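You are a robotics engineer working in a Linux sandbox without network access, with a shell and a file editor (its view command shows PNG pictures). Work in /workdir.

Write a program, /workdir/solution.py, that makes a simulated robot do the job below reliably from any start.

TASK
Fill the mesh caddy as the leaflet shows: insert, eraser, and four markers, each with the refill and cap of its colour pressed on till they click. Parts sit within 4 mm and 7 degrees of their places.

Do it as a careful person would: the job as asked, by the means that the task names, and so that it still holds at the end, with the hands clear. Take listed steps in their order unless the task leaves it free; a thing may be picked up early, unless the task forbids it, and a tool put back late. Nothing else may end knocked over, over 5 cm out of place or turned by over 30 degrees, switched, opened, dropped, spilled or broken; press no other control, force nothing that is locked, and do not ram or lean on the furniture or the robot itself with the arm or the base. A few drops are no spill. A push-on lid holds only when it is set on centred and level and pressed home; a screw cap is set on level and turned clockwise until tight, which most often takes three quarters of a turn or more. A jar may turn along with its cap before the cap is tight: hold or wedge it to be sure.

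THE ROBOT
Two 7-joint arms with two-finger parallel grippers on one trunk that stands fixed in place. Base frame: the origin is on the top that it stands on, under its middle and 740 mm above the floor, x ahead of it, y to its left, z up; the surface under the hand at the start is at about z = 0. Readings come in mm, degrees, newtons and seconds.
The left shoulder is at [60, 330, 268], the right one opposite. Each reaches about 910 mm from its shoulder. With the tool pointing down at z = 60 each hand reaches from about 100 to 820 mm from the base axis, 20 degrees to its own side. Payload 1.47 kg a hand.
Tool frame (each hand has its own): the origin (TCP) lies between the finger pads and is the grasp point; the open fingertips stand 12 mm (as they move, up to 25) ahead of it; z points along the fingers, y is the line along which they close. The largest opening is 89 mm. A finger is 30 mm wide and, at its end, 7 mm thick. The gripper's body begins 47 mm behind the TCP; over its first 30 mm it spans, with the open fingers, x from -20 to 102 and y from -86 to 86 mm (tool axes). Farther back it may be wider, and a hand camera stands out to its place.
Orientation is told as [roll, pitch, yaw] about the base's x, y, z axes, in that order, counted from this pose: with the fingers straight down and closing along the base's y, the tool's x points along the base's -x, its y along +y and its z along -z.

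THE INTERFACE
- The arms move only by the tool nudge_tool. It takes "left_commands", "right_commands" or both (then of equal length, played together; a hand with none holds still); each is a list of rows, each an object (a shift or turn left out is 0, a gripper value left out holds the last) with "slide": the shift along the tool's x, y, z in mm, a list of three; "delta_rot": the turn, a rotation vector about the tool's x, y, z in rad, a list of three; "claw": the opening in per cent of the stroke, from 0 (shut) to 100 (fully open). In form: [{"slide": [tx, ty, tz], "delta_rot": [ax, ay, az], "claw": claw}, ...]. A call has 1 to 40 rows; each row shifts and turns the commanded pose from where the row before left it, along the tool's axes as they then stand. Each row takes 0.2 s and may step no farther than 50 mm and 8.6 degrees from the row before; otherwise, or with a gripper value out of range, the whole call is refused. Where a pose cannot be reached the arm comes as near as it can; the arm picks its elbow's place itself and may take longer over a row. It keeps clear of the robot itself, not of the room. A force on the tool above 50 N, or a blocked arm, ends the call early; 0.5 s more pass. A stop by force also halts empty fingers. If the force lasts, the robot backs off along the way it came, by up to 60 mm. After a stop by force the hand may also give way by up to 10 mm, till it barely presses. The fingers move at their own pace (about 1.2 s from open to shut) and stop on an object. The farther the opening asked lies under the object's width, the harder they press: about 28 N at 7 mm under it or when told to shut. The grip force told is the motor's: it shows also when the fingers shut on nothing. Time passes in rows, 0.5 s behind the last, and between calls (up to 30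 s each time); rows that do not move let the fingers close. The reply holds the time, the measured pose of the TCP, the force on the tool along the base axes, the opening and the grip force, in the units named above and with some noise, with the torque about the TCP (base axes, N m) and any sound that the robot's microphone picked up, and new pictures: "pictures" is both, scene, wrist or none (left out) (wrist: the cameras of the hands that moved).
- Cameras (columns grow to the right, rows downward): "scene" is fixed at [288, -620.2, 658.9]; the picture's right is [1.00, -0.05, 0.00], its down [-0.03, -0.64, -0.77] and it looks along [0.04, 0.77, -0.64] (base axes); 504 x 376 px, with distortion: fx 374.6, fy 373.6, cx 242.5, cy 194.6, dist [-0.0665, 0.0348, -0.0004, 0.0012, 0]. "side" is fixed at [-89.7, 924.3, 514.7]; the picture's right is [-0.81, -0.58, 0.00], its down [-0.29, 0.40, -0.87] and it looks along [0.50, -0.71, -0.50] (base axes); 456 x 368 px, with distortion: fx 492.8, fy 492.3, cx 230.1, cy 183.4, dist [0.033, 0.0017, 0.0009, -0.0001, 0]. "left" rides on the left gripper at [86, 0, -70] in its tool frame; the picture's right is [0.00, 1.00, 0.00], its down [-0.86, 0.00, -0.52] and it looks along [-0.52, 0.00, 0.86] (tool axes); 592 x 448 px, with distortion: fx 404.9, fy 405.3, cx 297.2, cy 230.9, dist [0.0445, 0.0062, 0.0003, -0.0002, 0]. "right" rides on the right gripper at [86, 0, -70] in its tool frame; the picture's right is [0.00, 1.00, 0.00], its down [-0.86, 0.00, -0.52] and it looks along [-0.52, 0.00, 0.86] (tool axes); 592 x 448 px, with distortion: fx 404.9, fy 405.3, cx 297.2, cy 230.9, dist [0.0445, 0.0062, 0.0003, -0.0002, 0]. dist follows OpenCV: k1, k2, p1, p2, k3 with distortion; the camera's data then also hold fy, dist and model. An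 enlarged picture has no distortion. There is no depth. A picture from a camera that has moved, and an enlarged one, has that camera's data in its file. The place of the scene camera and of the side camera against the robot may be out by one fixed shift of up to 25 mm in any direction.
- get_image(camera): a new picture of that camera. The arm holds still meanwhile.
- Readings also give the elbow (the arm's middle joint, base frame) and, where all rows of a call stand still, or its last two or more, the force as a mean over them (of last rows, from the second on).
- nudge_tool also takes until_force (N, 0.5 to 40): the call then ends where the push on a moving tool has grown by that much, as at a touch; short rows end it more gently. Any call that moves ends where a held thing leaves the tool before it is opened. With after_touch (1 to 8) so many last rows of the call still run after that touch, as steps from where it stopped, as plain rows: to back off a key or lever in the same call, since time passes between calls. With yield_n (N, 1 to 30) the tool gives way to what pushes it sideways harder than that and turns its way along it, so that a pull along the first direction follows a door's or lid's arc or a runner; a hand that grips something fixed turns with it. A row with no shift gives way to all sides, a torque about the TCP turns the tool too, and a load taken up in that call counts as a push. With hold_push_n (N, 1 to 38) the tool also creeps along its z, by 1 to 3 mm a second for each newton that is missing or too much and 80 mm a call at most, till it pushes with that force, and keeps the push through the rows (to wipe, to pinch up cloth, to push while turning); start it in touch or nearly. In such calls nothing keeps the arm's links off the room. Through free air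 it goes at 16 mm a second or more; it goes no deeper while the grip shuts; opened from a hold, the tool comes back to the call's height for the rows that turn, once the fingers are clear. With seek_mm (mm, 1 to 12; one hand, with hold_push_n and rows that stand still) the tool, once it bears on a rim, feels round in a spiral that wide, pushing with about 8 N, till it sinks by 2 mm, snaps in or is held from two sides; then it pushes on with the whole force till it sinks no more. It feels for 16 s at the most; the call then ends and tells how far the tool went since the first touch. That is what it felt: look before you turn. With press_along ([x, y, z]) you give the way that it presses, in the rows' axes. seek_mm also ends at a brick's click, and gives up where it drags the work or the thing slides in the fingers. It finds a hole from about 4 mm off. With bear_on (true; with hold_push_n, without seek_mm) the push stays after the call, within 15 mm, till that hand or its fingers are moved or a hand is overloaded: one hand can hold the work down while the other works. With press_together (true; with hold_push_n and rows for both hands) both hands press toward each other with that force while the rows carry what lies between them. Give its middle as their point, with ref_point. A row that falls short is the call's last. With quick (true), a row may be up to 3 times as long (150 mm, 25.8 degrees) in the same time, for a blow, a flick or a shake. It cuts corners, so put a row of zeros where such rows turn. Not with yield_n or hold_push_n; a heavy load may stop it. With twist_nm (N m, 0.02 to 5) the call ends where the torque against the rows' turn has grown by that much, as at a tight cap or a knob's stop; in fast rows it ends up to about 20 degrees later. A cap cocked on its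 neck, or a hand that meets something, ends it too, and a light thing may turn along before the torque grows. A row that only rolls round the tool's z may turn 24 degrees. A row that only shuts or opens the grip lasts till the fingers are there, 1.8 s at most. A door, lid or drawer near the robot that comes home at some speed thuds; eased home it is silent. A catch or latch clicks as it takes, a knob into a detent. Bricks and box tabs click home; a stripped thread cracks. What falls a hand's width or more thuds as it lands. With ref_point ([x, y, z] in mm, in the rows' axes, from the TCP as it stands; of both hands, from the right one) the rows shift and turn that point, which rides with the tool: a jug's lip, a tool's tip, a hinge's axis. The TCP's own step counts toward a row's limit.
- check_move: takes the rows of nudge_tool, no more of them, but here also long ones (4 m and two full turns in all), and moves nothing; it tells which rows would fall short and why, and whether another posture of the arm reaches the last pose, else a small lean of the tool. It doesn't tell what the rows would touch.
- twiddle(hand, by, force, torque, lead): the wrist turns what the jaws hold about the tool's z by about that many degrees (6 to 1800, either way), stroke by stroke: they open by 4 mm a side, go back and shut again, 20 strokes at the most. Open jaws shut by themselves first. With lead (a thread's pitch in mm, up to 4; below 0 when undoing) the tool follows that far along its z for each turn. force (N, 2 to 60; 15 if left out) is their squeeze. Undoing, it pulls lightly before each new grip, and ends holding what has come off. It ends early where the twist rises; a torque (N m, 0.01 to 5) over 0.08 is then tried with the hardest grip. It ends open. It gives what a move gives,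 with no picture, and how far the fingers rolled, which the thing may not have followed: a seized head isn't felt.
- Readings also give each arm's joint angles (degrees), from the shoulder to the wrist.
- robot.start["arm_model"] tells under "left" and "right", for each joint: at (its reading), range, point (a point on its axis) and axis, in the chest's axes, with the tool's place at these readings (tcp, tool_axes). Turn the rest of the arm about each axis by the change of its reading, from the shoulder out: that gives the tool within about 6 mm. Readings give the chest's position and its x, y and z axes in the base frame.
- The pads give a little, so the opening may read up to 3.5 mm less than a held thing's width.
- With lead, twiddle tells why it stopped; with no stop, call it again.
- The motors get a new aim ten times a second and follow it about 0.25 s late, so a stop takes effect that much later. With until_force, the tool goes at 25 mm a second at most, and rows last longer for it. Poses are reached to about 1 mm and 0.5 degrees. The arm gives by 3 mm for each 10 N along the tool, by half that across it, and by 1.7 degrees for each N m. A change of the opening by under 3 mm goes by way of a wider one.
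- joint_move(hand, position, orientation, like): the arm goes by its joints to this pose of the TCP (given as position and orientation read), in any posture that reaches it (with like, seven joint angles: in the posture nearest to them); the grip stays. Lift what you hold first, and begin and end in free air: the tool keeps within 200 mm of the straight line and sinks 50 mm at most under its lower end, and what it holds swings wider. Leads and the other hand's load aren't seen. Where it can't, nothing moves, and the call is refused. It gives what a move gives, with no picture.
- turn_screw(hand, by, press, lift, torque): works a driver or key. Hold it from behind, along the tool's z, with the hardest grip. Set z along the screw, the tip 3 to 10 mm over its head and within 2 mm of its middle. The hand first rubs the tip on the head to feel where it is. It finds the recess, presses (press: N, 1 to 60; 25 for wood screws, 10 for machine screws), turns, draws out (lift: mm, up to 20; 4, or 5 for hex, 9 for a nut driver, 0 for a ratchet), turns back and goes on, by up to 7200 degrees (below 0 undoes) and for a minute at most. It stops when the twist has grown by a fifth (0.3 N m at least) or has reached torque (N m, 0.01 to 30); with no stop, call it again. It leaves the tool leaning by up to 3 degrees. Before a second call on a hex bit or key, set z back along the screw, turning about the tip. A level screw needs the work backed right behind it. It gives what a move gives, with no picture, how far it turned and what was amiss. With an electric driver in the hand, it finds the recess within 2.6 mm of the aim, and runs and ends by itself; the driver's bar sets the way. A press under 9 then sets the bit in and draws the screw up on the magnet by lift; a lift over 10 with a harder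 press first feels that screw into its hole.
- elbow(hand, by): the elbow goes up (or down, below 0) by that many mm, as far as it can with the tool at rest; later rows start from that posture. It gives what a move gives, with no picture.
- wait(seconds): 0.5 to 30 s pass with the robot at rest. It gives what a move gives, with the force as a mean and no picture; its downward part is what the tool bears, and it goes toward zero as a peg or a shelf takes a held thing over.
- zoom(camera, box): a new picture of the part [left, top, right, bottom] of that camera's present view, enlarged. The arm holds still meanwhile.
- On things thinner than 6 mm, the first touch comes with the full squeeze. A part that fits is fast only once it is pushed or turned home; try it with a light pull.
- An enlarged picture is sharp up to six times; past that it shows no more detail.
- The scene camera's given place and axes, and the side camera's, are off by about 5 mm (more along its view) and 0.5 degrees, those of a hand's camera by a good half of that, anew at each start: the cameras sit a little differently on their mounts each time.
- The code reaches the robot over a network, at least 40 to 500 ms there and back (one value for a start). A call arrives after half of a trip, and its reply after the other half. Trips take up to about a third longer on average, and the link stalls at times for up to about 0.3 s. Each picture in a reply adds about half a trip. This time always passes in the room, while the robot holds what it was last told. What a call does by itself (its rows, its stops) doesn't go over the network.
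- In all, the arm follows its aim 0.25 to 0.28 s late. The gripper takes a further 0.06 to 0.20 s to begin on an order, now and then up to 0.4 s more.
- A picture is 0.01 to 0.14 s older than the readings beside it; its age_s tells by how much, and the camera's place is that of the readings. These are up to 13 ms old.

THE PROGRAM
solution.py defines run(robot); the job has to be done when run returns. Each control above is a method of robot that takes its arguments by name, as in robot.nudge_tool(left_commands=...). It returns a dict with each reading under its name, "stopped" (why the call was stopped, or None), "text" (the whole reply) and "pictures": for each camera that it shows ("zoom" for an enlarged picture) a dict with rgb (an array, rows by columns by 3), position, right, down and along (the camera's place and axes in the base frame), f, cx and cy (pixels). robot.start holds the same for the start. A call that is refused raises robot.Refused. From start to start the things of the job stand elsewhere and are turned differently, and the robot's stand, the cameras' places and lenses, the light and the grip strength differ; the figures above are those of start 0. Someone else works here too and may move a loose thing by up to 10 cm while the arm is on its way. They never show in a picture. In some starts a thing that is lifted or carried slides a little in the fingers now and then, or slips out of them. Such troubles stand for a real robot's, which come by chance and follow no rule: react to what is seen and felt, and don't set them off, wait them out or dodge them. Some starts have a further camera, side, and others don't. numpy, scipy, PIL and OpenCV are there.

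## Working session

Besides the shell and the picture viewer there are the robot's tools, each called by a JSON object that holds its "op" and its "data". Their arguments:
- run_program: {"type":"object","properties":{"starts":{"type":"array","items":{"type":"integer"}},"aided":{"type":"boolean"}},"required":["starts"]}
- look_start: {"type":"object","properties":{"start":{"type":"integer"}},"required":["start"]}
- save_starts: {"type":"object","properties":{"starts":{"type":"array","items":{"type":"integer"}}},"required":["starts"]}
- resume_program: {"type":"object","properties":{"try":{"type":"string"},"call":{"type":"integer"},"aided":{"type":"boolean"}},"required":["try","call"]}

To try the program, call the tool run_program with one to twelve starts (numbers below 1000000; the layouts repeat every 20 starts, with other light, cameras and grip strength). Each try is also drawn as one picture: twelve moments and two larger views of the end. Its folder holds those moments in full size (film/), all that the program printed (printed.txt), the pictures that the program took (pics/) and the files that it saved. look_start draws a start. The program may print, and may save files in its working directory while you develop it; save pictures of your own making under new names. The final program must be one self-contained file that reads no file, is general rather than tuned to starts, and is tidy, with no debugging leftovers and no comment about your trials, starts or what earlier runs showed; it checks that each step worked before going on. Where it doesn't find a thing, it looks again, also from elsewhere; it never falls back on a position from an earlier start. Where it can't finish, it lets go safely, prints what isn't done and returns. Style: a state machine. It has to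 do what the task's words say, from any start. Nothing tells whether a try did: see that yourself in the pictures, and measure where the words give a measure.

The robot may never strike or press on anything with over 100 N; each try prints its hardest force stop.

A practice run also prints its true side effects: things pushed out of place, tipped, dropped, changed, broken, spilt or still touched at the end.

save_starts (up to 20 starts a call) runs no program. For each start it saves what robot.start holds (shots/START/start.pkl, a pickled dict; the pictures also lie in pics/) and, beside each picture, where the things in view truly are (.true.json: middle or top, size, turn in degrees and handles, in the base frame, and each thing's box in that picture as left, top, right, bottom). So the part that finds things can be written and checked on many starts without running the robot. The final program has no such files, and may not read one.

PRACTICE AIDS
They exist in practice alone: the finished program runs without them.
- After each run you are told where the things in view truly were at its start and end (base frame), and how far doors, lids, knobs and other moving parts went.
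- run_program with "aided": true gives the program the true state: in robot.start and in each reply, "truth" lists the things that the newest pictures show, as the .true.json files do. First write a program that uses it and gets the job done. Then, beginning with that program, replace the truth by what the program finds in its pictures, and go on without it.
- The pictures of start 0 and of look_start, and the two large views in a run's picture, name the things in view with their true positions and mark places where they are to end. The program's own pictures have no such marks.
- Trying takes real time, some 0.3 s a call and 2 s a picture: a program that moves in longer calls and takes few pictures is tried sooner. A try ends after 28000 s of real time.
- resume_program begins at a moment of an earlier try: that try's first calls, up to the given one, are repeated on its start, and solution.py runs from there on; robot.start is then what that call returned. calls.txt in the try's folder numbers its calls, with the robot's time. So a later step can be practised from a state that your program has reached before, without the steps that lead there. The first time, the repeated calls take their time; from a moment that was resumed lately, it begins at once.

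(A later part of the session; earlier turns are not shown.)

```bash
cd /workdir; cat src/p1_geometry.py
```

```text
"""Fill the mesh caddy as its leaflet shows: insert, barrels, refills, caps, eraser.

The parts are found with the hand cameras by fitting their known shapes to the
pictures. Every grasp and placing is picked from many candidates with a
collision model of the desk. A state machine works through the leaflet's steps
and checks each of them. Lengths are in mm, angles in degrees, and a pose is a
4 x 4 matrix in the base frame.
"""
from collections import namedtuple
from contextlib import suppress
from copy import copy
from itertools import product

import cv2
import numpy as np
from scipy.spatial.transform import Rotation

# ------------------------------------------------------------------ geometry

X, Y, Z = np.eye(3)
inverse = np.linalg.inv


def unit(vectors):
    return vectors / np.maximum(np.linalg.norm(vectors, axis=-1, keepdims=True), 1e-9)


def frame(position=(0, 0, 0), rotation=np.eye(3)):
    pose = np.eye(4)
    pose[:3, :3], pose[:3, 3] = rotation, position
    return pose


def turn(axis, degrees):
    return frame(rotation=cv2.Rodrigues(np.radians(degrees) * np.asarray(axis, float))[0])


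def twist(step):
    """The pose made of a shift (first three) and a rotation vector (last three)."""
    return frame(step[:3]) @ turn(step[3:], 1)


def untwist(pose):
    return np.r_[pose[:3, 3], Rotation.from_matrix(pose[:3, :3]).as_rotvec(degrees=True)]


def from_axes(position, *axes):
    return frame(position, Rotation.from_matrix(np.transpose(axes)).as_matrix())


def along(position, axis, side):
    """A pose with its z on `axis` and its x as near to `side` as can be."""
    y = unit(np.cross(axis, side))
    return from_axes(position, np.cross(y, axis), y, axis)


def apply(pose, points):
    """Carry points (n, 3) by a pose, or by each of a stack of poses."""
    return points @ np.swapaxes(pose[..., :3, :3], -1, -2) + pose[..., None, :3, 3]


def heading(degrees):
    return np.array([np.cos(np.radians(degrees)), np.sin(np.radians(degrees)), 0])


# -------------------------------------------------------------------- shapes

class Piece:
    """A convex prism with rounded corners; `profile` lists (height, inset) from below.

    With `wall` it is a tube of that thickness, though it still hides what is in it.
    """

    def __init__(self, length, width, radius, profile, tinted=True, at=(0, 0), wall=np.inf):
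        self.tinted, self.radius, self.wall = tinted, radius, wall
        self.low, self.high = profile[0][0], profile[-1][0]
        self.centre = np.array([*at, (self.low + self.high) / 2])
        self.core = np.array([length / 2 - radius, width / 2 - radius])
        angles = np.radians(np.arange(3.75, 360, 7.5))
        rim = np.c_[np.cos(angles), np.sin(angles)]
        self.vertices = np.vstack([
            np.c_[at + np.sign(rim) * self.core + rim * (radius - inset), np.full(len(rim), z)]
            for z, inset in profile])

    def distance(self, points):
        offset = np.abs(points - self.centre)
        x, y = offset[..., 0] - self.core[0], offset[..., 1] - self.core[1]
        flat = (np.hypot(np.maximum(x, 0), np.maximum(y, 0))
                + np.minimum(np.maximum(x, y), 0) - self.radius)
        flat = np.maximum(flat, -flat - self.wall)
        z = offset[..., 2] - (self.high - self.low) / 2
        return (np.hypot(np.maximum(flat, 0), np.maximum(z, 0))
                + np.minimum(np.maximum(flat, z), 0))

    def entry(self, origin, rays):
        """How far each ray runs before it meets the piece; infinite where it misses."""
        origin, rays = origin - self.centre, rays + 1e-9
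        half = np.r_[self.core + self.radius, (self.high - self.low) / 2]
        near = ((-np.sign(rays) * half - origin) / rays).max(-1)
        far = ((np.sign(rays) * half - origin) / rays).min(-1)
        if not self.core.any():
            pace = np.sum(rays[:, :2] ** 2, -1)
            middle = -rays[:, :2] @ origin[:2] / pace
            square = middle ** 2 - (origin[:2] @ origin[:2] - self.radius ** 2) / pace
            chord = np.sign(square) * np.sqrt(np.abs(square))
            near, far = np.maximum(near, middle - chord), np.minimum(far, middle + chord)
        return np.where((near <= far) & (far > 0), near, np.inf)


def drum(radius, profile, tinted=True, at=(0, 0)):
    return Piece(2 * radius, 2 * radius, radius, profile, tinted, at)


def block(length, width, low, high, radius=0.1, tinted=True, at=(0, 0)):
    return Piece(length, width, radius, [(low, 0), (high, 0)], tinted, at)


def basket(length, width, rim, y):
    """A mesh wall under a round wire."""
    profile = [(3, 1.5), (rim - 1.5, 0), (rim - 0.4, 0.4), (rim, 1.5)]
    return Piece(length, width, 6.5, profile, at=(0, y), wall=3)


# The leaflet's colours from left to right, seen from the tray, and the holes for them.
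COLOURS = ('black', 'red', 'blue', 'green')
HOLE_PITCH = 36
HOLES = HOLE_PITCH * np.array([-1.5, -0.5, 0.5, 1.5])
CADDY_FLOOR, CADDY_RIM, TRAY_RIM = 4, 44.4, 18.4
COMPARTMENT_Y, TRAY_Y = 32.4, -29.5
INSERT_HEIGHT, ERASER_HEIGHT, CAP_HEIGHT = 52, 32, 45
BARREL_SHOULDER, BARREL_LENGTH, REFILL_COLLAR = 85.3, 95.2, 66.2
RACK_FLOOR, RACK_HEIGHT, RACK_PITCH = 4, 36, 42

# Each shape stands on z = 0. Its tinted pieces have the colour by which it is seen.
SHAPES = {
    'caddy': [block(160, 123, 1, 3),
              basket(159, 55, CADDY_RIM, COMPARTMENT_Y), basket(121.6, 62, TRAY_RIM, TRAY_Y)],
    'insert': [block(150, 46, 0, INSERT_HEIGHT - 0.01, tinted=False)]
    + [drum(11.6, [(INSERT_HEIGHT, 0)], at=(x, 0)) for x in HOLES],
    'eraser': [block(108, 48, 0, 9.9, 2, tinted=False),
               Piece(110, 50, 3.6, [(9.9, 0), (28.6, 0), (30.4, 0.8), (31.2, 2.5), (ERASER_HEIGHT, 8)])],
    'barrel': [drum(10.25, [(0, 4.3), (1.3, 1.3), (4.3, 0), (14.2, 0)]),
               drum(10.25, [(14.2, 0), (73.3, 0)], tinted=False),
               drum(10.25, [(73.3, 0), (BARREL_SHOULDER, 0)]),
               drum(8.5, [(BARREL_SHOULDER, 0), (94.6, 0), (BARREL_LENGTH, 0.6)])],
    'refill': [drum(5.9, [(0, 1.8), (1.8, 0), (REFILL_COLLAR, 0)]),
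               drum(8.3, [(REFILL_COLLAR, 0), (76, 0), (85.7, 5.3)], tinted=False),
               drum(2.5, [(85.7, 0), (91, 0), (93.5, 1)])],
    'cap': [drum(11.15, [(0, 0), (43, 0), (CAP_HEIGHT, 2)])],
    'rack': [block(170, 44, 0, RACK_HEIGHT - 0.01, tinted=False),
             block(170, 44, RACK_HEIGHT, RACK_HEIGHT)],
    'leaflet': [block(420, 300, -100, -0.01, tinted=False, at=(0, 150)),
                block(420, 300, 0, 0, at=(0, 150))],
}
ROUND = ('barrel', 'refill', 'cap')
# The colour of the pieces that are not tinted.
SECOND_COLOUR = {'insert': 'slate', 'barrel': 'white', 'refill': 'white', 'eraser': 'black'}


class Thing:
    """A shape with a colour and, once it has been seen, a pose."""

    def __init__(self, kind, colour=None, pose=None, pieces=None):
        self.kind, self.colour, self.pose = kind, colour, pose
        self.pieces = pieces or SHAPES[kind]
        self.name = f'{colour} {kind}' if kind in ROUND else kind
        self.vertices = np.vstack([piece.vertices for piece in self.pieces])
        low, high = self.vertices.min(0), self.vertices.max(0)
        self.middle, self.size = (low + high) / 2, high - low

    def at(self, pose):
        return Thing(self.kind, self.colour, pose, self.pieces)

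    def looks(self):
        """The thing as it is seen by each of its colours."""
        if self.kind not in SECOND_COLOUR:
            return [self]
        pieces = [copy(piece) for piece in self.pieces]
        for piece in pieces:
            piece.tinted = not piece.tinted
        return [self, Thing(self.kind, SECOND_COLOUR[self.kind], self.pose, pieces)]

    def point(self, *local):
        return apply(self.pose, np.array([local], float))[0]

    @property
    def centre(self):
        return self.point(*self.middle)

    @property
    def axis(self):
        return self.pose[:3, 2]

    @property
    def upright(self):
        return self.axis[2] > 0.9

    def distance(self, points):
        local = (points - self.pose[:3, 3]) @ self.pose[:3, :3]
        return np.min([piece.distance(local) for piece in self.pieces], axis=0)

    def spheres(self, pose):
        """Rows of (x, y, z, radius) that fill the shape at that pose."""
        radius = self.size.min() / 2 if self.kind in ROUND else 10
        reach = np.maximum(self.size / 2 - radius, 0)
        ticks = [np.linspace(-r, r, int(np.ceil(r / radius)) + 1) for r in reach]
        grid = np.stack(np.meshgrid(*ticks), -1).reshape(-1, 3) + self.middle
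        return np.c_[apply(pose, grid), np.full(len(grid), radius)]


def clearance(things, centres, radii, far=60):
    """The least gap between spheres (..., n, 3) and the things, up to `far`."""
    gaps = np.full(centres.shape[:-1], float(far))
    radii = np.broadcast_to(radii, gaps.shape)
    for thing in things:
        reach = np.linalg.norm(thing.size) / 2 + far + radii
        near = np.einsum('...i,...i', *2 * [centres - thing.centre]) < reach ** 2
        if near.any():
            gaps[near] = np.minimum(gaps[near], thing.distance(centres[near]) - radii[near])
    return gaps.min(-1)


# ------------------------------------------------------------------- gripper

FULL_OPENING, PAD_HALF_WIDTH, BODY_SPHERES = 88.8, 15, 12
TOOL_DOWN = np.diag([-1., 1, -1, 1])
CAMERA_ON_TOOL = from_axes([86.3, 0, -70], Y, [-0.856, 0, -0.517], [-0.517, 0, 0.856])


def fingertip(opening):
    """How far the fingertips stand ahead of the TCP: they swing on a linkage."""
    return np.sqrt(55 ** 2 - (opening / 2 - 8.5) ** 2) - 29.7


def gripper_spheres(opening):
    """Rows of (x, y, z, radius) in the tool frame: both fingers, then body and camera."""
    tip, inner = fingertip(opening), opening / 2
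    pivot = np.array([0, inner + 11.5, tip - 46, 8])
    knuckle = np.array([0, np.interp(opening, [21, 50, 89], [53, 64, 78]),
                        np.interp(opening, [21, 50, 89], [-45, -51, -65]), 9])
    finger = [(x, inner + 3.75, tip - 3.75 - back, 3.75)
              for x in np.linspace(-11.5, 11.5, 5) for back in (0, 7, 14, 22, 31)]
    finger += [(x, inner + 8, tip - back, 5.5) for x in (-3, 3) for back in (13.5, 22, 30, 38)]
    finger += [pivot + [x, 0, 0, 0] for x in (-7, 7)]
    finger += list(np.linspace(pivot, knuckle, 5)[1:]) + [(knuckle + [0, 50, -80, 9]) / 2]
    finger = np.array(finger)
    body = [(0, y, z, 30) for y in (-25, 0, 25) for z in (-73, -100, -128)]
    body += [(-35, 0, -110, 26), (62, 0, -120, 16), (96, 0, -86, 29)]
    return np.vstack([finger, finger * [1, -1, 1, 1], body])


def fingers(tool, opening):
    """The two fingers with a rim around them, as they hide things from a camera."""
    tip, inner = fingertip(opening), opening / 2
    pieces = [piece for side in (-1, 1) for piece in (
        block(35, 11, tip - 60, tip + 2.5, at=(0, side * (inner + 4.5))),
        block(22, 12, tip - 60, tip - 6, at=(0, side * (inner + 12))))]
    return Thing('fingers', 'black', tool, pieces)


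class Trouble(Exception):
    """A step did not go as planned."""
```

```bash
cd /workdir; cat src/p2_vision.py
```

```text
# -------------------------------------------------------------------- vision

TINTED = 0.35
# The parts of an outline that have to lie on edges in a picture.
LOST, FOUND, SURE = 0.45, 0.6, 0.8
# The part of an outline that has to be in sight to judge a thing by it.
SEEN = 0.4
# How far a fit may move a thing along and about the axes.
ON_DESK = np.array([30, 30, 0.01, 0.01, 0.01, 30])
NEARLY_STILL = np.array([2, 2, 0.01, 0.01, 0.01, 2])
SEATED = np.array([2, 2, 0.01, 0.01, 0.01, 0.2])
LYING_STILL = np.array([4, 4, 1, 0.01, 0.01, 4])
JUST_SEATED = np.array([2, 2, 2, 2, 2, 1])
GRIPPED = np.array([0.15, 0.15, 0.15, 0.15, 0.15, 0.01])
SLIDING = np.array([3, 0.3, 3, 0.3, 3, 0.01])
FIXED, FREE = np.full(6, 0.01), np.full(6, 10.)
MOUNT_SPREAD = np.array([3, 3, 6, 0.35, 0.35, 0.35])
# Further starts for a fit, which may otherwise cling to a false edge close by.
AROUND = [frame(3 * heading(yaw)) for yaw in range(0, 360, 45)]

Outline = namedtuple('Outline', 'points normals signs share')
Match = namedtuple('Match', 'support share')


def tint(rgb, colour):
    """How strongly pixels show a colour: about 0 for the desk, over TINTED for a part."""
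    red, green, blue = np.moveaxis(rgb, -1, 0)
    high, low = np.maximum(np.maximum(red, green), blue), np.minimum(np.minimum(red, green), blue)
    if colour == 'black':
        return -0.8 * np.log(high + 0.03) - 1.5 * np.maximum((high - low) / (high + 0.2) - 0.1, 0)
    if colour == 'white':
        return 1.6 * np.log(low + 0.03)
    if colour == 'slate':
        return 5 * (blue - red) * (low > 0.75 * high)
    lead = {'red': 1.4 * (red - np.maximum(green, blue)),
            'green': 2 * np.minimum(green - red, 2 * (green - blue)),
            'blue': 1.4 * (blue - np.maximum(red, green)),
            'yellow': np.minimum(red, green) - blue}
    return np.maximum(lead[colour], 0) / (high + 0.1)


def sample(image, pixels):
    pixels = pixels.astype(np.float32)
    return cv2.remap(image, pixels[..., 0], pixels[..., 1], cv2.INTER_LINEAR,
                     borderMode=cv2.BORDER_REPLICATE)


class View:
    """A picture of a hand's camera, without distortion and with the desk's grey as 1."""

    def __init__(self, picture, hand):
        self.hand = hand
        self.reported = from_axes(*(picture[key] for key in ('position', 'right', 'down', 'along')))
        self.tool = self.reported @ inverse(CAMERA_ON_TOOL)
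        self.fingers = fingers(self.tool, hand.opening)
        self.load = hand.load and hand.load.at(self.tool @ hand.hold)
        self.focal, self.centre = picture['f'], np.array([picture['cx'], picture['cy']])
        rgb = picture['rgb'].astype(np.float32)
        self.size = np.array(rgb.shape[1::-1])
        some = rgb[::4, ::4].reshape(-1, 3)
        greys = some[(np.ptp(some, axis=1) < 0.3 * some.max(1)) & (some.max(1) > 70)]
        grey = np.median(greys, 0) if len(greys) else np.full(3, 130, np.float32)
        self.rgb = cv2.GaussianBlur(rgb / grey, (0, 0), 0.7)
        self.tints = {}

    @property
    def pose(self):
        return self.reported @ self.hand.mount

    def project(self, points):
        pose = self.pose
        local = (points - pose[:3, 3]) @ pose[:3, :3]
        return self.centre + self.focal * local[..., :2] / np.maximum(local[..., 2:], 1)

    def rays(self, pixels):
        local = np.c_[(pixels - self.centre) / self.focal, np.ones(len(pixels))]
        return unit(local) @ self.pose[:3, :3].T

    def contains(self, pixels, border=0):
        return np.all((pixels >= border) & (pixels <= self.size - 1 - border), -1)

    def tint(self, colour):
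        if colour not in self.tints:
            self.tints[colour] = tint(self.rgb, colour)
        return self.tints[colour]

    def cast(self, pixels, things):
        """The pieces of the things and the hand, and how far each pixel's ray runs to each."""
        origin, rays = self.pose[:3, 3], self.rays(pixels)
        pieces, depths = [], []
        for thing in filter(None, dict.fromkeys([*things, self.fingers, self.load])):
            offset = thing.centre - origin
            if offset @ offset - np.max(rays @ offset, initial=0) ** 2 < thing.size @ thing.size / 4:
                turned = thing.pose[:3, :3]
                for piece in thing.pieces:
                    pieces.append((thing, piece))
                    depths.append(piece.entry((origin - thing.pose[:3, 3]) @ turned, rays @ turned))
        return pieces, np.reshape(depths, (len(pieces), len(pixels)))

    def rim(self, thing, piece):
        """Points on the contour of a piece, in its own frame, and its normals in the picture."""
        pixels = self.project(apply(thing.pose, piece.vertices))
        hull = cv2.convexHull(pixels.astype(np.float32), returnPoints=False)[:, 0]
        hull = np.r_[hull, hull[0]]
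        sides = np.diff(pixels[hull], axis=0)
        arc = np.r_[0, np.cumsum(np.linalg.norm(sides, axis=1))]
        marks = np.linspace(0, arc[-1], int(np.clip(arc[-1] / 3, 16, 200)), endpoint=False)
        points = np.transpose([np.interp(marks, arc, column) for column in piece.vertices[hull].T])
        tangents = unit(sides[np.minimum(np.searchsorted(arc, marks, 'right'), len(sides)) - 1])
        return points, tangents[:, ::-1] * [1, -1]

    def outline(self, thing, others):
        """Where the thing's colour ends in this view, as far as that can be seen."""
        rims = [self.rim(thing, piece) for piece in thing.pieces]
        points, normals = (np.vstack(part) for part in zip(*rims))
        owners = np.repeat(np.arange(len(rims)), [len(rim[0]) for rim in rims])
        tinted = np.array([piece.tinted for piece in thing.pieces])[owners]
        world = apply(thing.pose, points)
        pixels, ranges = self.project(world), np.linalg.norm(world - self.pose[:3, 3], axis=1)
        pieces, depths = self.cast(np.vstack([pixels - 1.5 * normals, pixels + 3 * normals]),
                                   [thing, *others])
        own = np.array([owner is thing for owner, _ in pieces] + [False])
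        alike = np.array([piece.tinted and owner.colour == thing.colour
                          for owner, piece in pieces] + [False])
        inside, outside = np.split(np.vstack([depths, np.full(2 * len(points), 1e6)]), 2, axis=1)
        if not own.any():
            return Outline(points[:0], normals[:0], owners[:0], 0)
        each = np.arange(len(points))
        surface = np.minimum(inside[owners, each], ranges + 3)
        inside[owners, each] = outside[owners, each] = np.inf
        beside = np.where(own[:, None], outside, np.inf).argmin(0)
        beside_alike = alike[beside] & np.isfinite(outside[beside, each])
        edge = (inside[own].min(0) >= surface - 0.001) & (tinted != beside_alike)
        seen = (edge & self.contains(pixels, 4) & (inside[~own].min(0) >= surface - 1)
                & (outside[~own].min(0) >= ranges - 3) & (tinted != alike[outside.argmin(0)]))
        return Outline(points[seen], normals[seen], np.where(tinted, 1, -1)[seen],
                       seen.sum() / max(edge.sum(), 1))

    def edges(self, thing, outline, reach):
        """Look along the outline's normals for the edge: its pixels, and where there is one."""
        steps = np.arange(-reach - 3, reach + 4)
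        pixels = self.project(apply(thing.pose, outline.points))
        outward = outline.normals * outline.signs[:, None]
        profiles = sample(self.rgb, pixels[:, None] + steps[:, None] * outward[:, None])
        tints = tint(profiles, thing.colour)
        slopes = np.linalg.norm(profiles[:, 2:] - profiles[:, :-2], axis=-1)[:, 1:-1]
        falls = (tints[:, :-6] - tints[:, 6:] > 0.15) | (tints[:, 1:-5] - tints[:, 5:-1] > 0.15)
        before, here, after = slopes[:, :-2], slopes[:, 1:-1], slopes[:, 2:]
        faintest = 0 if thing.kind == 'insert' else 0.15      # light falls on the walls of its holes
        peaks = falls & (tints[:, 1:-5] > faintest) & (here >= before) & (here > after)
        strength = peaks * np.sqrt(here) / (1 + (steps[3:-3] / reach) ** 2)
        best = np.arange(len(pixels)), strength.argmax(1)
        bend = np.minimum(before[best] - 2 * here[best] + after[best], -1e-6)
        offsets = steps[3:-3][best[1]] + np.clip((before - after)[best] / (2 * bend), -1, 1)
        return pixels + offsets[:, None] * outward, peaks[best]

    def match(self, thing, others, allowed=1.8):
        """The part of the visible outline that lies on edges, and the part that is visible."""
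        outline = self.outline(thing, others)
        if len(outline.points) < 10:
            return Match(0, 0)
        pixels, found = self.edges(thing, outline, int(allowed) + 1)
        misses = np.linalg.norm(pixels - self.project(apply(thing.pose, outline.points)), axis=1)
        return Match(np.mean(found * np.exp(-(misses / allowed) ** 4)), outline.share)

    def reaches(self, thing, doubt):
        """How many pixels to search in each round of a fit that starts `doubt` mm off."""
        scale = self.focal / np.linalg.norm(thing.centre - self.pose[:3, 3])
        return np.geomspace(max(doubt * scale, 4), 3, 4).round().astype(int).tolist() + [3]


def levers(points, pulls, pose):
    """How shifts along and turns about the axes of a pose move points along `pulls`."""
    return np.c_[pulls @ pose[:3, :3], np.radians(np.cross(points - pose[:3, 3], pulls)) @ pose[:3, :3]]


def fit(looks, views, others, reaches, spread=ON_DESK, pivot=None, hand=None):
    """Move a thing until the outlines of its looks lie on the edges that the views show.

    `spread` tells how far it may move along and about the axes of the base,
    or those of `pivot`. With `hand`, the mount of its camera is fitted too.
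    """
    spreads = np.r_[spread, MOUNT_SPREAD if hand else FIXED]
    moved = np.r_[np.zeros(6), untwist(hand.mount) if hand else np.zeros(6)]
    for reach in reaches:
        about = frame(looks[0].centre) if pivot is None else pivot
        rows, misses, weights = [np.zeros((0, len(spreads)))], [[]], [[]]
        for view, look in product(views, looks):
            outline = view.outline(look, others)
            if len(outline.points) < 10:
                continue
            pixels, found = view.edges(look, outline, reach)
            world, normals = apply(look.pose, outline.points[found]), outline.normals[found]
            here = view.project(world)
            pulls = np.transpose([np.sum((view.project(world + 0.01 * axis) - here) * normals, 1)
                                  for axis in np.eye(3)]) / 0.01
            rows.append(np.c_[levers(world, pulls, about), -levers(world, pulls, view.pose) * (view.hand is hand)])
            misses.append(np.sum((pixels[found] - here) * normals, 1))
            weights.append(np.full(len(world), min(60 / len(found), 2)))
        rows, misses, weights = np.vstack(rows), np.concatenate(misses), np.concatenate(weights)
        step = np.zeros(len(spreads))
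        for scale in np.geomspace(reach, max(0.15 * reach, 0.6), 5):
            weighted = rows.T * weights / (1 + ((misses - rows @ step) / scale) ** 2) ** 2
            step = np.linalg.solve(weighted @ rows + np.diag(spreads ** -2.),
                                   weighted @ misses - moved / spreads ** 2)
        moved += step
        for look in looks:
            look.pose = about @ twist(step[:6]) @ inverse(about) @ look.pose
        if hand:
            hand.mount = hand.mount @ twist(step[6:])


def resting_poses(thing):
    """The ways in which a loose thing can rest on the desk, all over the origin."""
    if thing.kind not in ROUND:
        return np.array([turn(Z, yaw) for yaw in range(0, 360 if thing.kind == 'caddy' else 180, 6)])
    slope = 1.7 if thing.kind == 'refill' else 0
    lying = frame([0, 0, thing.pieces[0].radius]) @ turn(Y, 90 - slope)
    upright = frame([0, 0, RACK_FLOOR if thing.kind == 'refill' else 0])
    return np.array([upright] + [turn(Z, yaw) @ lying for yaw in range(0, 360, 8)])


def likeness(view, thing, poses):
    """A quick score for many poses: the colour within the tinted pieces, less that around them."""
    inner, outer = [], []
    for piece in thing.pieces:
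        if piece.tinted:
            probes = piece.vertices[::6]
            if piece.core.any():
                corners = piece.vertices[6::12].reshape(-1, 4, 3)[[0, -1]]
                probes = np.linspace(corners, np.roll(corners, 1, 1), 8)[:-1].reshape(-1, 3)
                probes = np.unique(probes, axis=0)
            spokes = probes - piece.centre
            inner.append(probes - 0.3 * np.clip(spokes, -14, 14) - 0.03 * spokes)
            outer.append(probes + 5 * unit(spokes * [1, 1, 0.5]) + 0.05 * spokes)
    colour = np.clip(view.tint(thing.colour), -TINTED, 1.5 * TINTED)
    pixels = [view.project(apply(poses, np.vstack(points))) for points in (inner, outer)]
    contrast = sample(colour, pixels[0]) - 0.7 * sample(colour, pixels[1])
    return np.mean(contrast * view.contains(pixels[1]), 1)


def patches(view, colour, others):
    """The middles and areas of the patches of a colour that no known thing accounts for.

    Shadows may join patches, so their strongest parts are listed as well.
    """
    tints = view.tint(colour).copy()
    rows, columns = np.nonzero(tints > TINTED)
    depths = view.cast(np.c_[columns, rows], [other for other in others if other.kind != 'rack'])[1]
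    tints[rows, columns] *= np.isinf(depths).all(0)
    found = np.zeros((0, 3))
    for level in np.multiply(TINTED, [1, 1.5, 2]):
        _, _, boxes, middles = cv2.connectedComponentsWithStats((tints > level).astype(np.uint8))
        new = np.all(np.linalg.norm(middles[1:, None] - found[:, :2], axis=-1) > 4, 1)
        found = np.vstack([found, np.c_[middles, boxes[:, cv2.CC_STAT_AREA]][1:][new]])
    return found[:, :2], found[:, 2]


def patch_poses(view, thing, others, rests):
    """For each patch of the thing's colour, the poses `rests` shifted to put a tinted piece on it."""
    middles, areas = patches(view, thing.colour, others)
    origin = view.pose[:3, 3]
    tinted = [piece for piece in thing.pieces if piece.tinted]
    anchors = np.array([piece.centre for piece in tinted])
    if thing.kind == 'caddy':
        anchors = np.mgrid[-20:21:10, -20:21:10, 12:13].reshape(3, -1).T
    anchors = apply(rests, anchors)
    sizes = np.sort([np.ptp(piece.vertices, axis=0) for piece in tinted])
    for area, ray in zip(areas, view.rays(middles)):
        extent = np.sqrt(area) * origin[2] / max(-ray[2], 0.01) / view.focal
        if 0.4 * sizes[:, 1].min() < extent < 1.8 * sizes.max() and ray[2] < -0.25:
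            spots = origin + ray * (anchors[..., 2:] - origin[2]) / ray[2]
            poses = np.repeat(rests, anchors.shape[1], 0)
            poses[:, :3, 3] += (spots - anchors).reshape(-1, 3)
            yield poses


def distinct(thing, poses, scores, count, apart=None):
    """The numbers of the best poses that differ from each other."""
    apart = apart or 0.2 * thing.size.max()
    corners = np.array([[0, 0, 0], thing.size / 2 * (Z if thing.kind in ROUND else X)])
    marks = apply(poses, corners + thing.middle)
    left, chosen = np.argsort(-scores), []
    while len(left) and len(chosen) < count:
        chosen.append(left[0])
        left = left[np.linalg.norm(marks[left] - marks[left[0]], axis=-1).max(1) > apart]
    return chosen


def confirm(thing, view, others, doubt):
    """Fit a copy of the thing to one view, allowing for the camera's error; return it and its match."""
    trial = thing.at(thing.pose)
    if len(view.outline(trial, others).points) < 10:
        return trial, Match(0, 0)
    depth = 0.3 if view.hand.calibrated else 4
    spread = np.array([doubt, doubt, depth, 0.01, 0.01, doubt])
    fit([trial], [view], others, view.reaches(trial, doubt), spread)
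    match = view.match(trial, others)
    ray = trial.centre - view.pose[:3, 3]
    trial.pose = frame(ray * (thing.centre - trial.centre)[2] / ray[2]) @ trial.pose
    return trial, match


def follow(thing, view, others):
    """Like confirm, but a poor match is tried again from other poses near by."""
    tries = [confirm(thing, view, others, 10)]
    if tries[0][1].share > SEEN and tries[0][1].support < SURE:
        poses = poses_around(thing, 15, 3, 15, 3)
        tries += [confirm(thing.at(poses[i]), view, others, 4)
                  for i in distinct(thing, poses, likeness(view, thing, poses), 2, 5)]
    return max(tries, key=lambda result: result[1].support * min(result[1].share, tries[0][1].share))


def find(thing, views, others, hints=(), company=()):
    """The thing's pose and how well the views bear it out, from 0 to 1.

    `hints` are poses to try first; `company` are things, posed in the thing's
    frame, that go with it.
    """
    def around(pose):
        rack = [Thing('rack', pose=pose @ frame(-RACK_FLOOR * Z))]
        return [*others, *(other.at(pose @ other.pose) for other in company),
                *(rack if thing.kind == 'refill' and pose[2, 2] > 0.9 else [])]

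    def weigh(leads):
        best, doubt = (None, 0), min(6 + 0.04 * thing.size.max(), 14)
        for rank, (_, view, pose) in enumerate(sorted(leads, key=lambda lead: -lead[0])):
            if rank >= (20 if best[1] > FOUND else 50):
                break
            trial, match = confirm(thing.at(pose), view, around(pose), doubt)
            if match.support > max(best[1] - 0.1, 0.4) and not overlaps(trial, others):
                supports, shares = np.transpose([
                    match if other is view else confirm(trial, other, around(trial.pose), doubt)[1]
                    for other in views])
                quality = supports @ shares / max(shares.sum(), 0.8 if thing.kind == 'cap' else 0.5)
                best = (trial.pose, quality) if quality > best[1] else best
        return best

    best = (None, 0)
    if len(hints):
        scores = np.array([likeness(view, thing, hints) for view in views])
        total = scores.sum(0)
        best = weigh([(total[i], view, hints[i]) for i in distinct(thing, hints, total, 5)
                      for view, score in zip(views, scores[:, i]) if score])
    if best[1] < FOUND and thing.colour != 'white':
        leads = []
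        for view in views:
            for poses in patch_poses(view, thing, others, resting_poses(thing)):
                scores = likeness(view, thing, poses)
                leads += [(scores[i], view, poses[i]) for i in {0, *distinct(thing, poses, scores, 4)}]
        best = weigh(leads)
    return best


def tumbled_poses(thing):
    """Poses of every slant over the origin, on the desk and above it."""
    if thing.kind in ROUND:
        angles = product(range(0, 360, 12), range(0, 181, 15), [0])
    else:
        angles = product(range(0, 180, 10), (-30, -15, 0, 15, 30, 90), range(0, 180, 18))
    poses = np.array([turn(Z, yaw) @ turn(Y, pitch) @ turn(X, roll) for yaw, pitch, roll in angles])
    poses[:, 2, 3] = -apply(poses, thing.vertices)[..., 2].min(1)
    return np.vstack([poses, frame(25 * Z) @ poses])


def shaken(thing, poses, spread, random):
    """The poses, each shifted and turned about the thing's middle at random."""
    moves = np.tile(np.eye(4), (len(poses), 1, 1))
    moves[:, :3, 3], spins = random.normal(0, spread, (2, len(poses), 3))
    moves[:, :3, :3] = Rotation.from_rotvec(spins, degrees=True).as_matrix()
    return poses @ frame(thing.middle) @ moves @ frame(-thing.middle)


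def fit_looks(thing, views, others, spread):
    """Fit a thing by all its colours; return its pose and how well the views bear that out."""
    looks = thing.at(thing.pose).looks()
    fit(looks, views, others, views[0].reaches(thing, 8), spread)
    supports, shares = np.transpose([view.match(look, others) for view, look in product(views, looks)])
    sunk = apply(looks[0].pose, thing.vertices)[:, 2].min() < -5
    return looks[0].pose, 0 if sunk else supports @ shares / max(shares.sum(), 0.6 * len(looks))


def find_fallen(thing, views, others):
    """Like find, for a part that may lie in any way, also on top of other things."""
    looks, random = thing.looks(), np.random.default_rng(0)
    plain = min(looks, key=lambda look: look.colour == 'black')
    alike = [other for other in others if other.kind in ('leaflet', 'mast', 'column')
             or plain.colour in [look.colour for look in other.looks()]]
    tumbled, leads = tumbled_poses(thing), []

    def score(poses):
        return sum(likeness(view, look, poses) for view, look in product(views, looks))

    for view in views:
        for poses in patch_poses(view, plain, alike, tumbled):
            poses = poses[np.argsort(-likeness(view, plain, poses))[:200]]
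            leads.append((score(poses).max(), poses))
    tries = [(None, 0)]
    for _, poses in sorted(leads, key=lambda lead: -lead[0])[:6]:
        for spread in (8, 6, 4, 2):
            poses = poses[np.argsort(-score(poses))[:40]]
            poses = np.vstack([poses, shaken(thing, np.repeat(poses, 25, 0), spread, random)])
        pose = poses[score(poses).argmax()]
        for roll in range(0, 360, 180 if thing.kind in ROUND else 90):
            trial = thing.at(pose @ frame(thing.middle) @ turn(X, roll) @ frame(-thing.middle))
            # The insert has no upside down: its holes go right through.
            if thing.kind != 'insert' or trial.axis[2] > -0.5:
                tries.append(fit_looks(trial, views, others, FREE))
    return max(tries, key=lambda result: result[1])


def overlaps(thing, others):
    return any(other.distance(thing.centre) < 5 for other in others)


def leaflet_poses():
    """Where a leaflet may lean at the back of the desk, facing the robot."""
    return np.array([frame([x, y, 6]) @ turn(Z, yaw) @ turn(X, 60) for x in range(420, 640, 8)
                     for y in range(-320, 321, 16) for yaw in range(-104, -75, 4)])


def rack_poses(refill):
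    """Where the rack may be, given one refill that stands in it."""
    return np.array([frame(refill.centre * [1, 1, 0]) @ turn(Z, yaw) @ frame(slot * RACK_PITCH * X)
                     for slot in (0.5, 1.5) for yaw in range(0, 360, 3)])


def slot_poses(rack):
    return np.array([rack.pose @ frame([slot * RACK_PITCH, 0, RACK_FLOOR])
                     for slot in (-1.5, -0.5, 0.5, 1.5)])


def poses_around(thing, reach, step, swing, swing_step):
    """The thing's pose, shifted over the desk and turned about its middle."""
    shifts = np.mgrid[-reach:reach + 1:step, -reach:reach + 1:step, :1].reshape(3, -1).T
    turned = [frame(thing.centre) @ turn(Z, yaw) @ frame(-thing.centre) @ thing.pose
              for yaw in range(-swing, swing + 1, swing_step)]
    poses = np.repeat(turned, len(shifts), 0)
    poses[:, :3, 3] += np.tile(shifts, (len(turned), 1))
    return poses
```

```bash
cd /workdir; sed -n 262,380p src/p3_motion.py; sed -n 1,28p src/p4_desk.py
```

```text
        chord = unit(track[-1] - track[0])
        swing = np.linalg.norm(track - track[0] - np.outer((track - track[0]) @ chord, chord), axis=1)
        return (swing.max() < 170 and track[:, 2].min() > min(track[0, 2], track[-1, 2]) - 35
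                and np.all(self.room(postures) >= least))

    def route(self, goal, direct):
        """Postures that lead to the goal by free sweeps, if there are any."""
        start, random = self.posture, self.random
        least = np.minimum(self.room(np.array([start, goal])).min(0) - 2, 0)
        if direct and self.sweep_is_free(start, goal, least):
            return [goal]
        for spread in np.linspace(5, 40, 120):
            stops = np.linspace(start, goal, random.integers(3, 5))
            stops[1:-1] += random.normal(0, spread, 7) * [1, 1, 0.3, 1, 0.5, 1, 0.5]
            if (self.arm.slack(stops[1:-1]).min() > 5 and self.room(stops[1:-1]).min() > 0
                    and all(self.sweep_is_free(*leg, least) for leg in zip(stops, stops[1:]))):
                return list(stops[1:])
        return []

    # Moving

    def travel(self, plans):
        """Go to the high end of the first of the plans that the robot accepts."""
        self.withdraw()
        for plan, direct in ((plan, direct) for direct in (True, False, False) for plan in plans[:6]):
            route = self.route(plan.posture, direct)
            with suppress(self.desk.robot.Refused):
                for posture in route[:-1]:
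                    self.swing(self.arm.forward(posture[None])[0][0], posture)
                if route:
                    self.swing(plan.path[0], plan.posture)
                    if self.can_follow(plan.path):
                        self.path = plan.path
                        return
            self.refused = np.vstack([self.refused, plan.posture])
        raise Trouble(f'the {self.side} arm finds no way to the work')

    def visit(self, poses, costs, margin=1):
        """Go to the best of the poses; to a low one from above."""
        paths = paths_to(poses, 0, self.spheres(), climb=0)[:, :2]
        self.travel(self.plan(paths, costs, self.spheres(), margin=margin))
        if self.path[0][2, 3] > self.path[1][2, 3] + 1:
            self.slide(self.path[1])

    def parked(self):
        return np.abs(self.posture - self.arm.rest)[:2].max() < 15

    def park(self):
        if not self.parked():
            rests = np.array([np.r_[self.arm.rest[:6], roll] for roll in (self.posture[6] * 0.9, 0)])
            poses = self.arm.forward(rests)[0]
            self.travel([Plan(0, rest, pose[None]) for rest, pose in zip(rests, poses)])

    def swing(self, pose, posture):
        orientation = Rotation.from_matrix((pose @ TOOL_DOWN)[:3, :3]).as_euler('xyz', degrees=True)
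        reply = self.desk.call('joint_move', hand=self.side, position=pose[:3, 3].tolist(),
                               orientation=orientation.tolist(), like=posture.tolist())
        self.aim = self.pose if reply['stopped'] else pose
        if reply['stopped']:
            raise Trouble(f'the {self.side} arm was stopped on its way')

    def nudge(self, rows, **options):
        return self.desk.call('nudge_tool', **{f'{self.side}_commands': rows}, **options)

    def can_follow(self, path):
        rows = [row for start, end in zip(path, path[1:]) for row in rows_between(start, end, 20)]
        return len(rows) <= 1 or 'would fall short' not in self.desk.robot.check_move(
            **{f'{self.side}_commands': rows})['text']

    def slide(self, target, step=25, guard=None, lead=(0, 0, 0)):
        """Move straight to the target; False if a touch of `guard` newtons ended the move.

        `lead` is added to the order to make up for the arm's giving way.
        """
        rows = rows_between(self.aim, frame(lead) @ target, step)
        options = {'until_force': guard} if guard else {}
        for first in range(0, len(rows), 40):
            reply = self.nudge(rows[first:first + 40], **options)
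            if 'out of reach' in reply['text'] or (reply['stopped'] and not guard):
                self.aim = self.pose
                raise Trouble(f'a move of the {self.side} hand ended early')
            if reply['stopped']:
                way = unit(target[:3, 3] - self.aim[:3, 3])
                self.aim = frame(way * (way @ (self.pose - target)[:3, 3])) @ target
                return False
        self.aim = target
        return True

    def settle(self, points, tolerance=0.4):
        """Take out the arm's error, as measured at points of the tool frame.

        The arm ignores tiny orders, so each correction goes by way of a short rise.
        """
        up = 2 * self.aim[2, :3]
        for _ in range(6):
            if np.abs((apply(self.aim, points) - apply(self.pose, points)) * [1, 1, 0.5]).max() < tolerance:
                return
            error = 0.7 * untwist(inverse(self.pose) @ self.aim)
            self.nudge([{'slide': (error[:3] + up).tolist(), 'delta_rot': np.radians(error[3:]).tolist()},
                        {'slide': (-up).tolist()}])

    def open_to(self, opening):
        if abs(opening - self.opening) > 1:
            self.nudge([{'claw': float(np.clip(100 * opening / FULL_OPENING, 0, 100))}])

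    def rise(self, height):
        """Go straight up until nothing of the hand and its load is under that height."""
        spheres = self.spheres()
        lift = height - (apply(self.aim, spheres[:, :3])[:, 2] - spheres[:, 3]).min()
        if lift > 2:
            self.slide(frame(lift * Z) @ self.aim)

    def withdraw(self):
        """Go back up the way that the hand came down."""
        path, self.path = self.path, []
        for pose, step in reversed(list(zip(path, (20, 8)))):
            if pose[2, 3] > self.aim[2, 3] + 1:
                self.slide(pose, step)


# ---------------------------------------------------------------------- desk

# Rounds of camera places with the spots that they look at, for the left hand.
STATIONS = [
    [((330, 440, 440), (330, 440, 0)), ((360, 170, 440), (380, 170, 0)), ((270, 100, 430), (200, 100, 0))],
    [((230, 170, 400), (90, 170, 0)), ((240, 500, 400), (130, 470, 0))],
    [((350, 60, 440), (520, 60, 0)), ((420, 430, 440), (520, 430, 0)), ((330, 560, 440), (330, 660, 0))],
]
# What stands in for the things that have not been found yet.
UNSEEN = Thing('unseen', pose=frame([400, 0, 0]), pieces=[block(600, 1400, 0, 140)])
UNSEEN_LEAFLET = Thing('unseen', pose=frame([700, 0, 0]), pieces=[block(300, 1400, 0, 270)])


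def camera_poses(position, spot, pan=0):
    """Tool poses that put the camera there, looking at or beside the spot, for each roll of the picture."""
    first = along(position, unit(np.subtract(spot, position)), X)
    cameras = np.array([first @ turn(Z, roll) @ turn(Y, pan) for roll in range(0, 360, 15)])
    return cameras @ inverse(CAMERA_ON_TOOL)


class Desk:
    """The robot's hands and latest readings, and what is known of the things on the desk."""

    def __init__(self, robot):
        self.robot, self.readings, self.sounds = robot, robot.start, []
        self.hands = [Hand(self, side) for side in ('left', 'right')]
```

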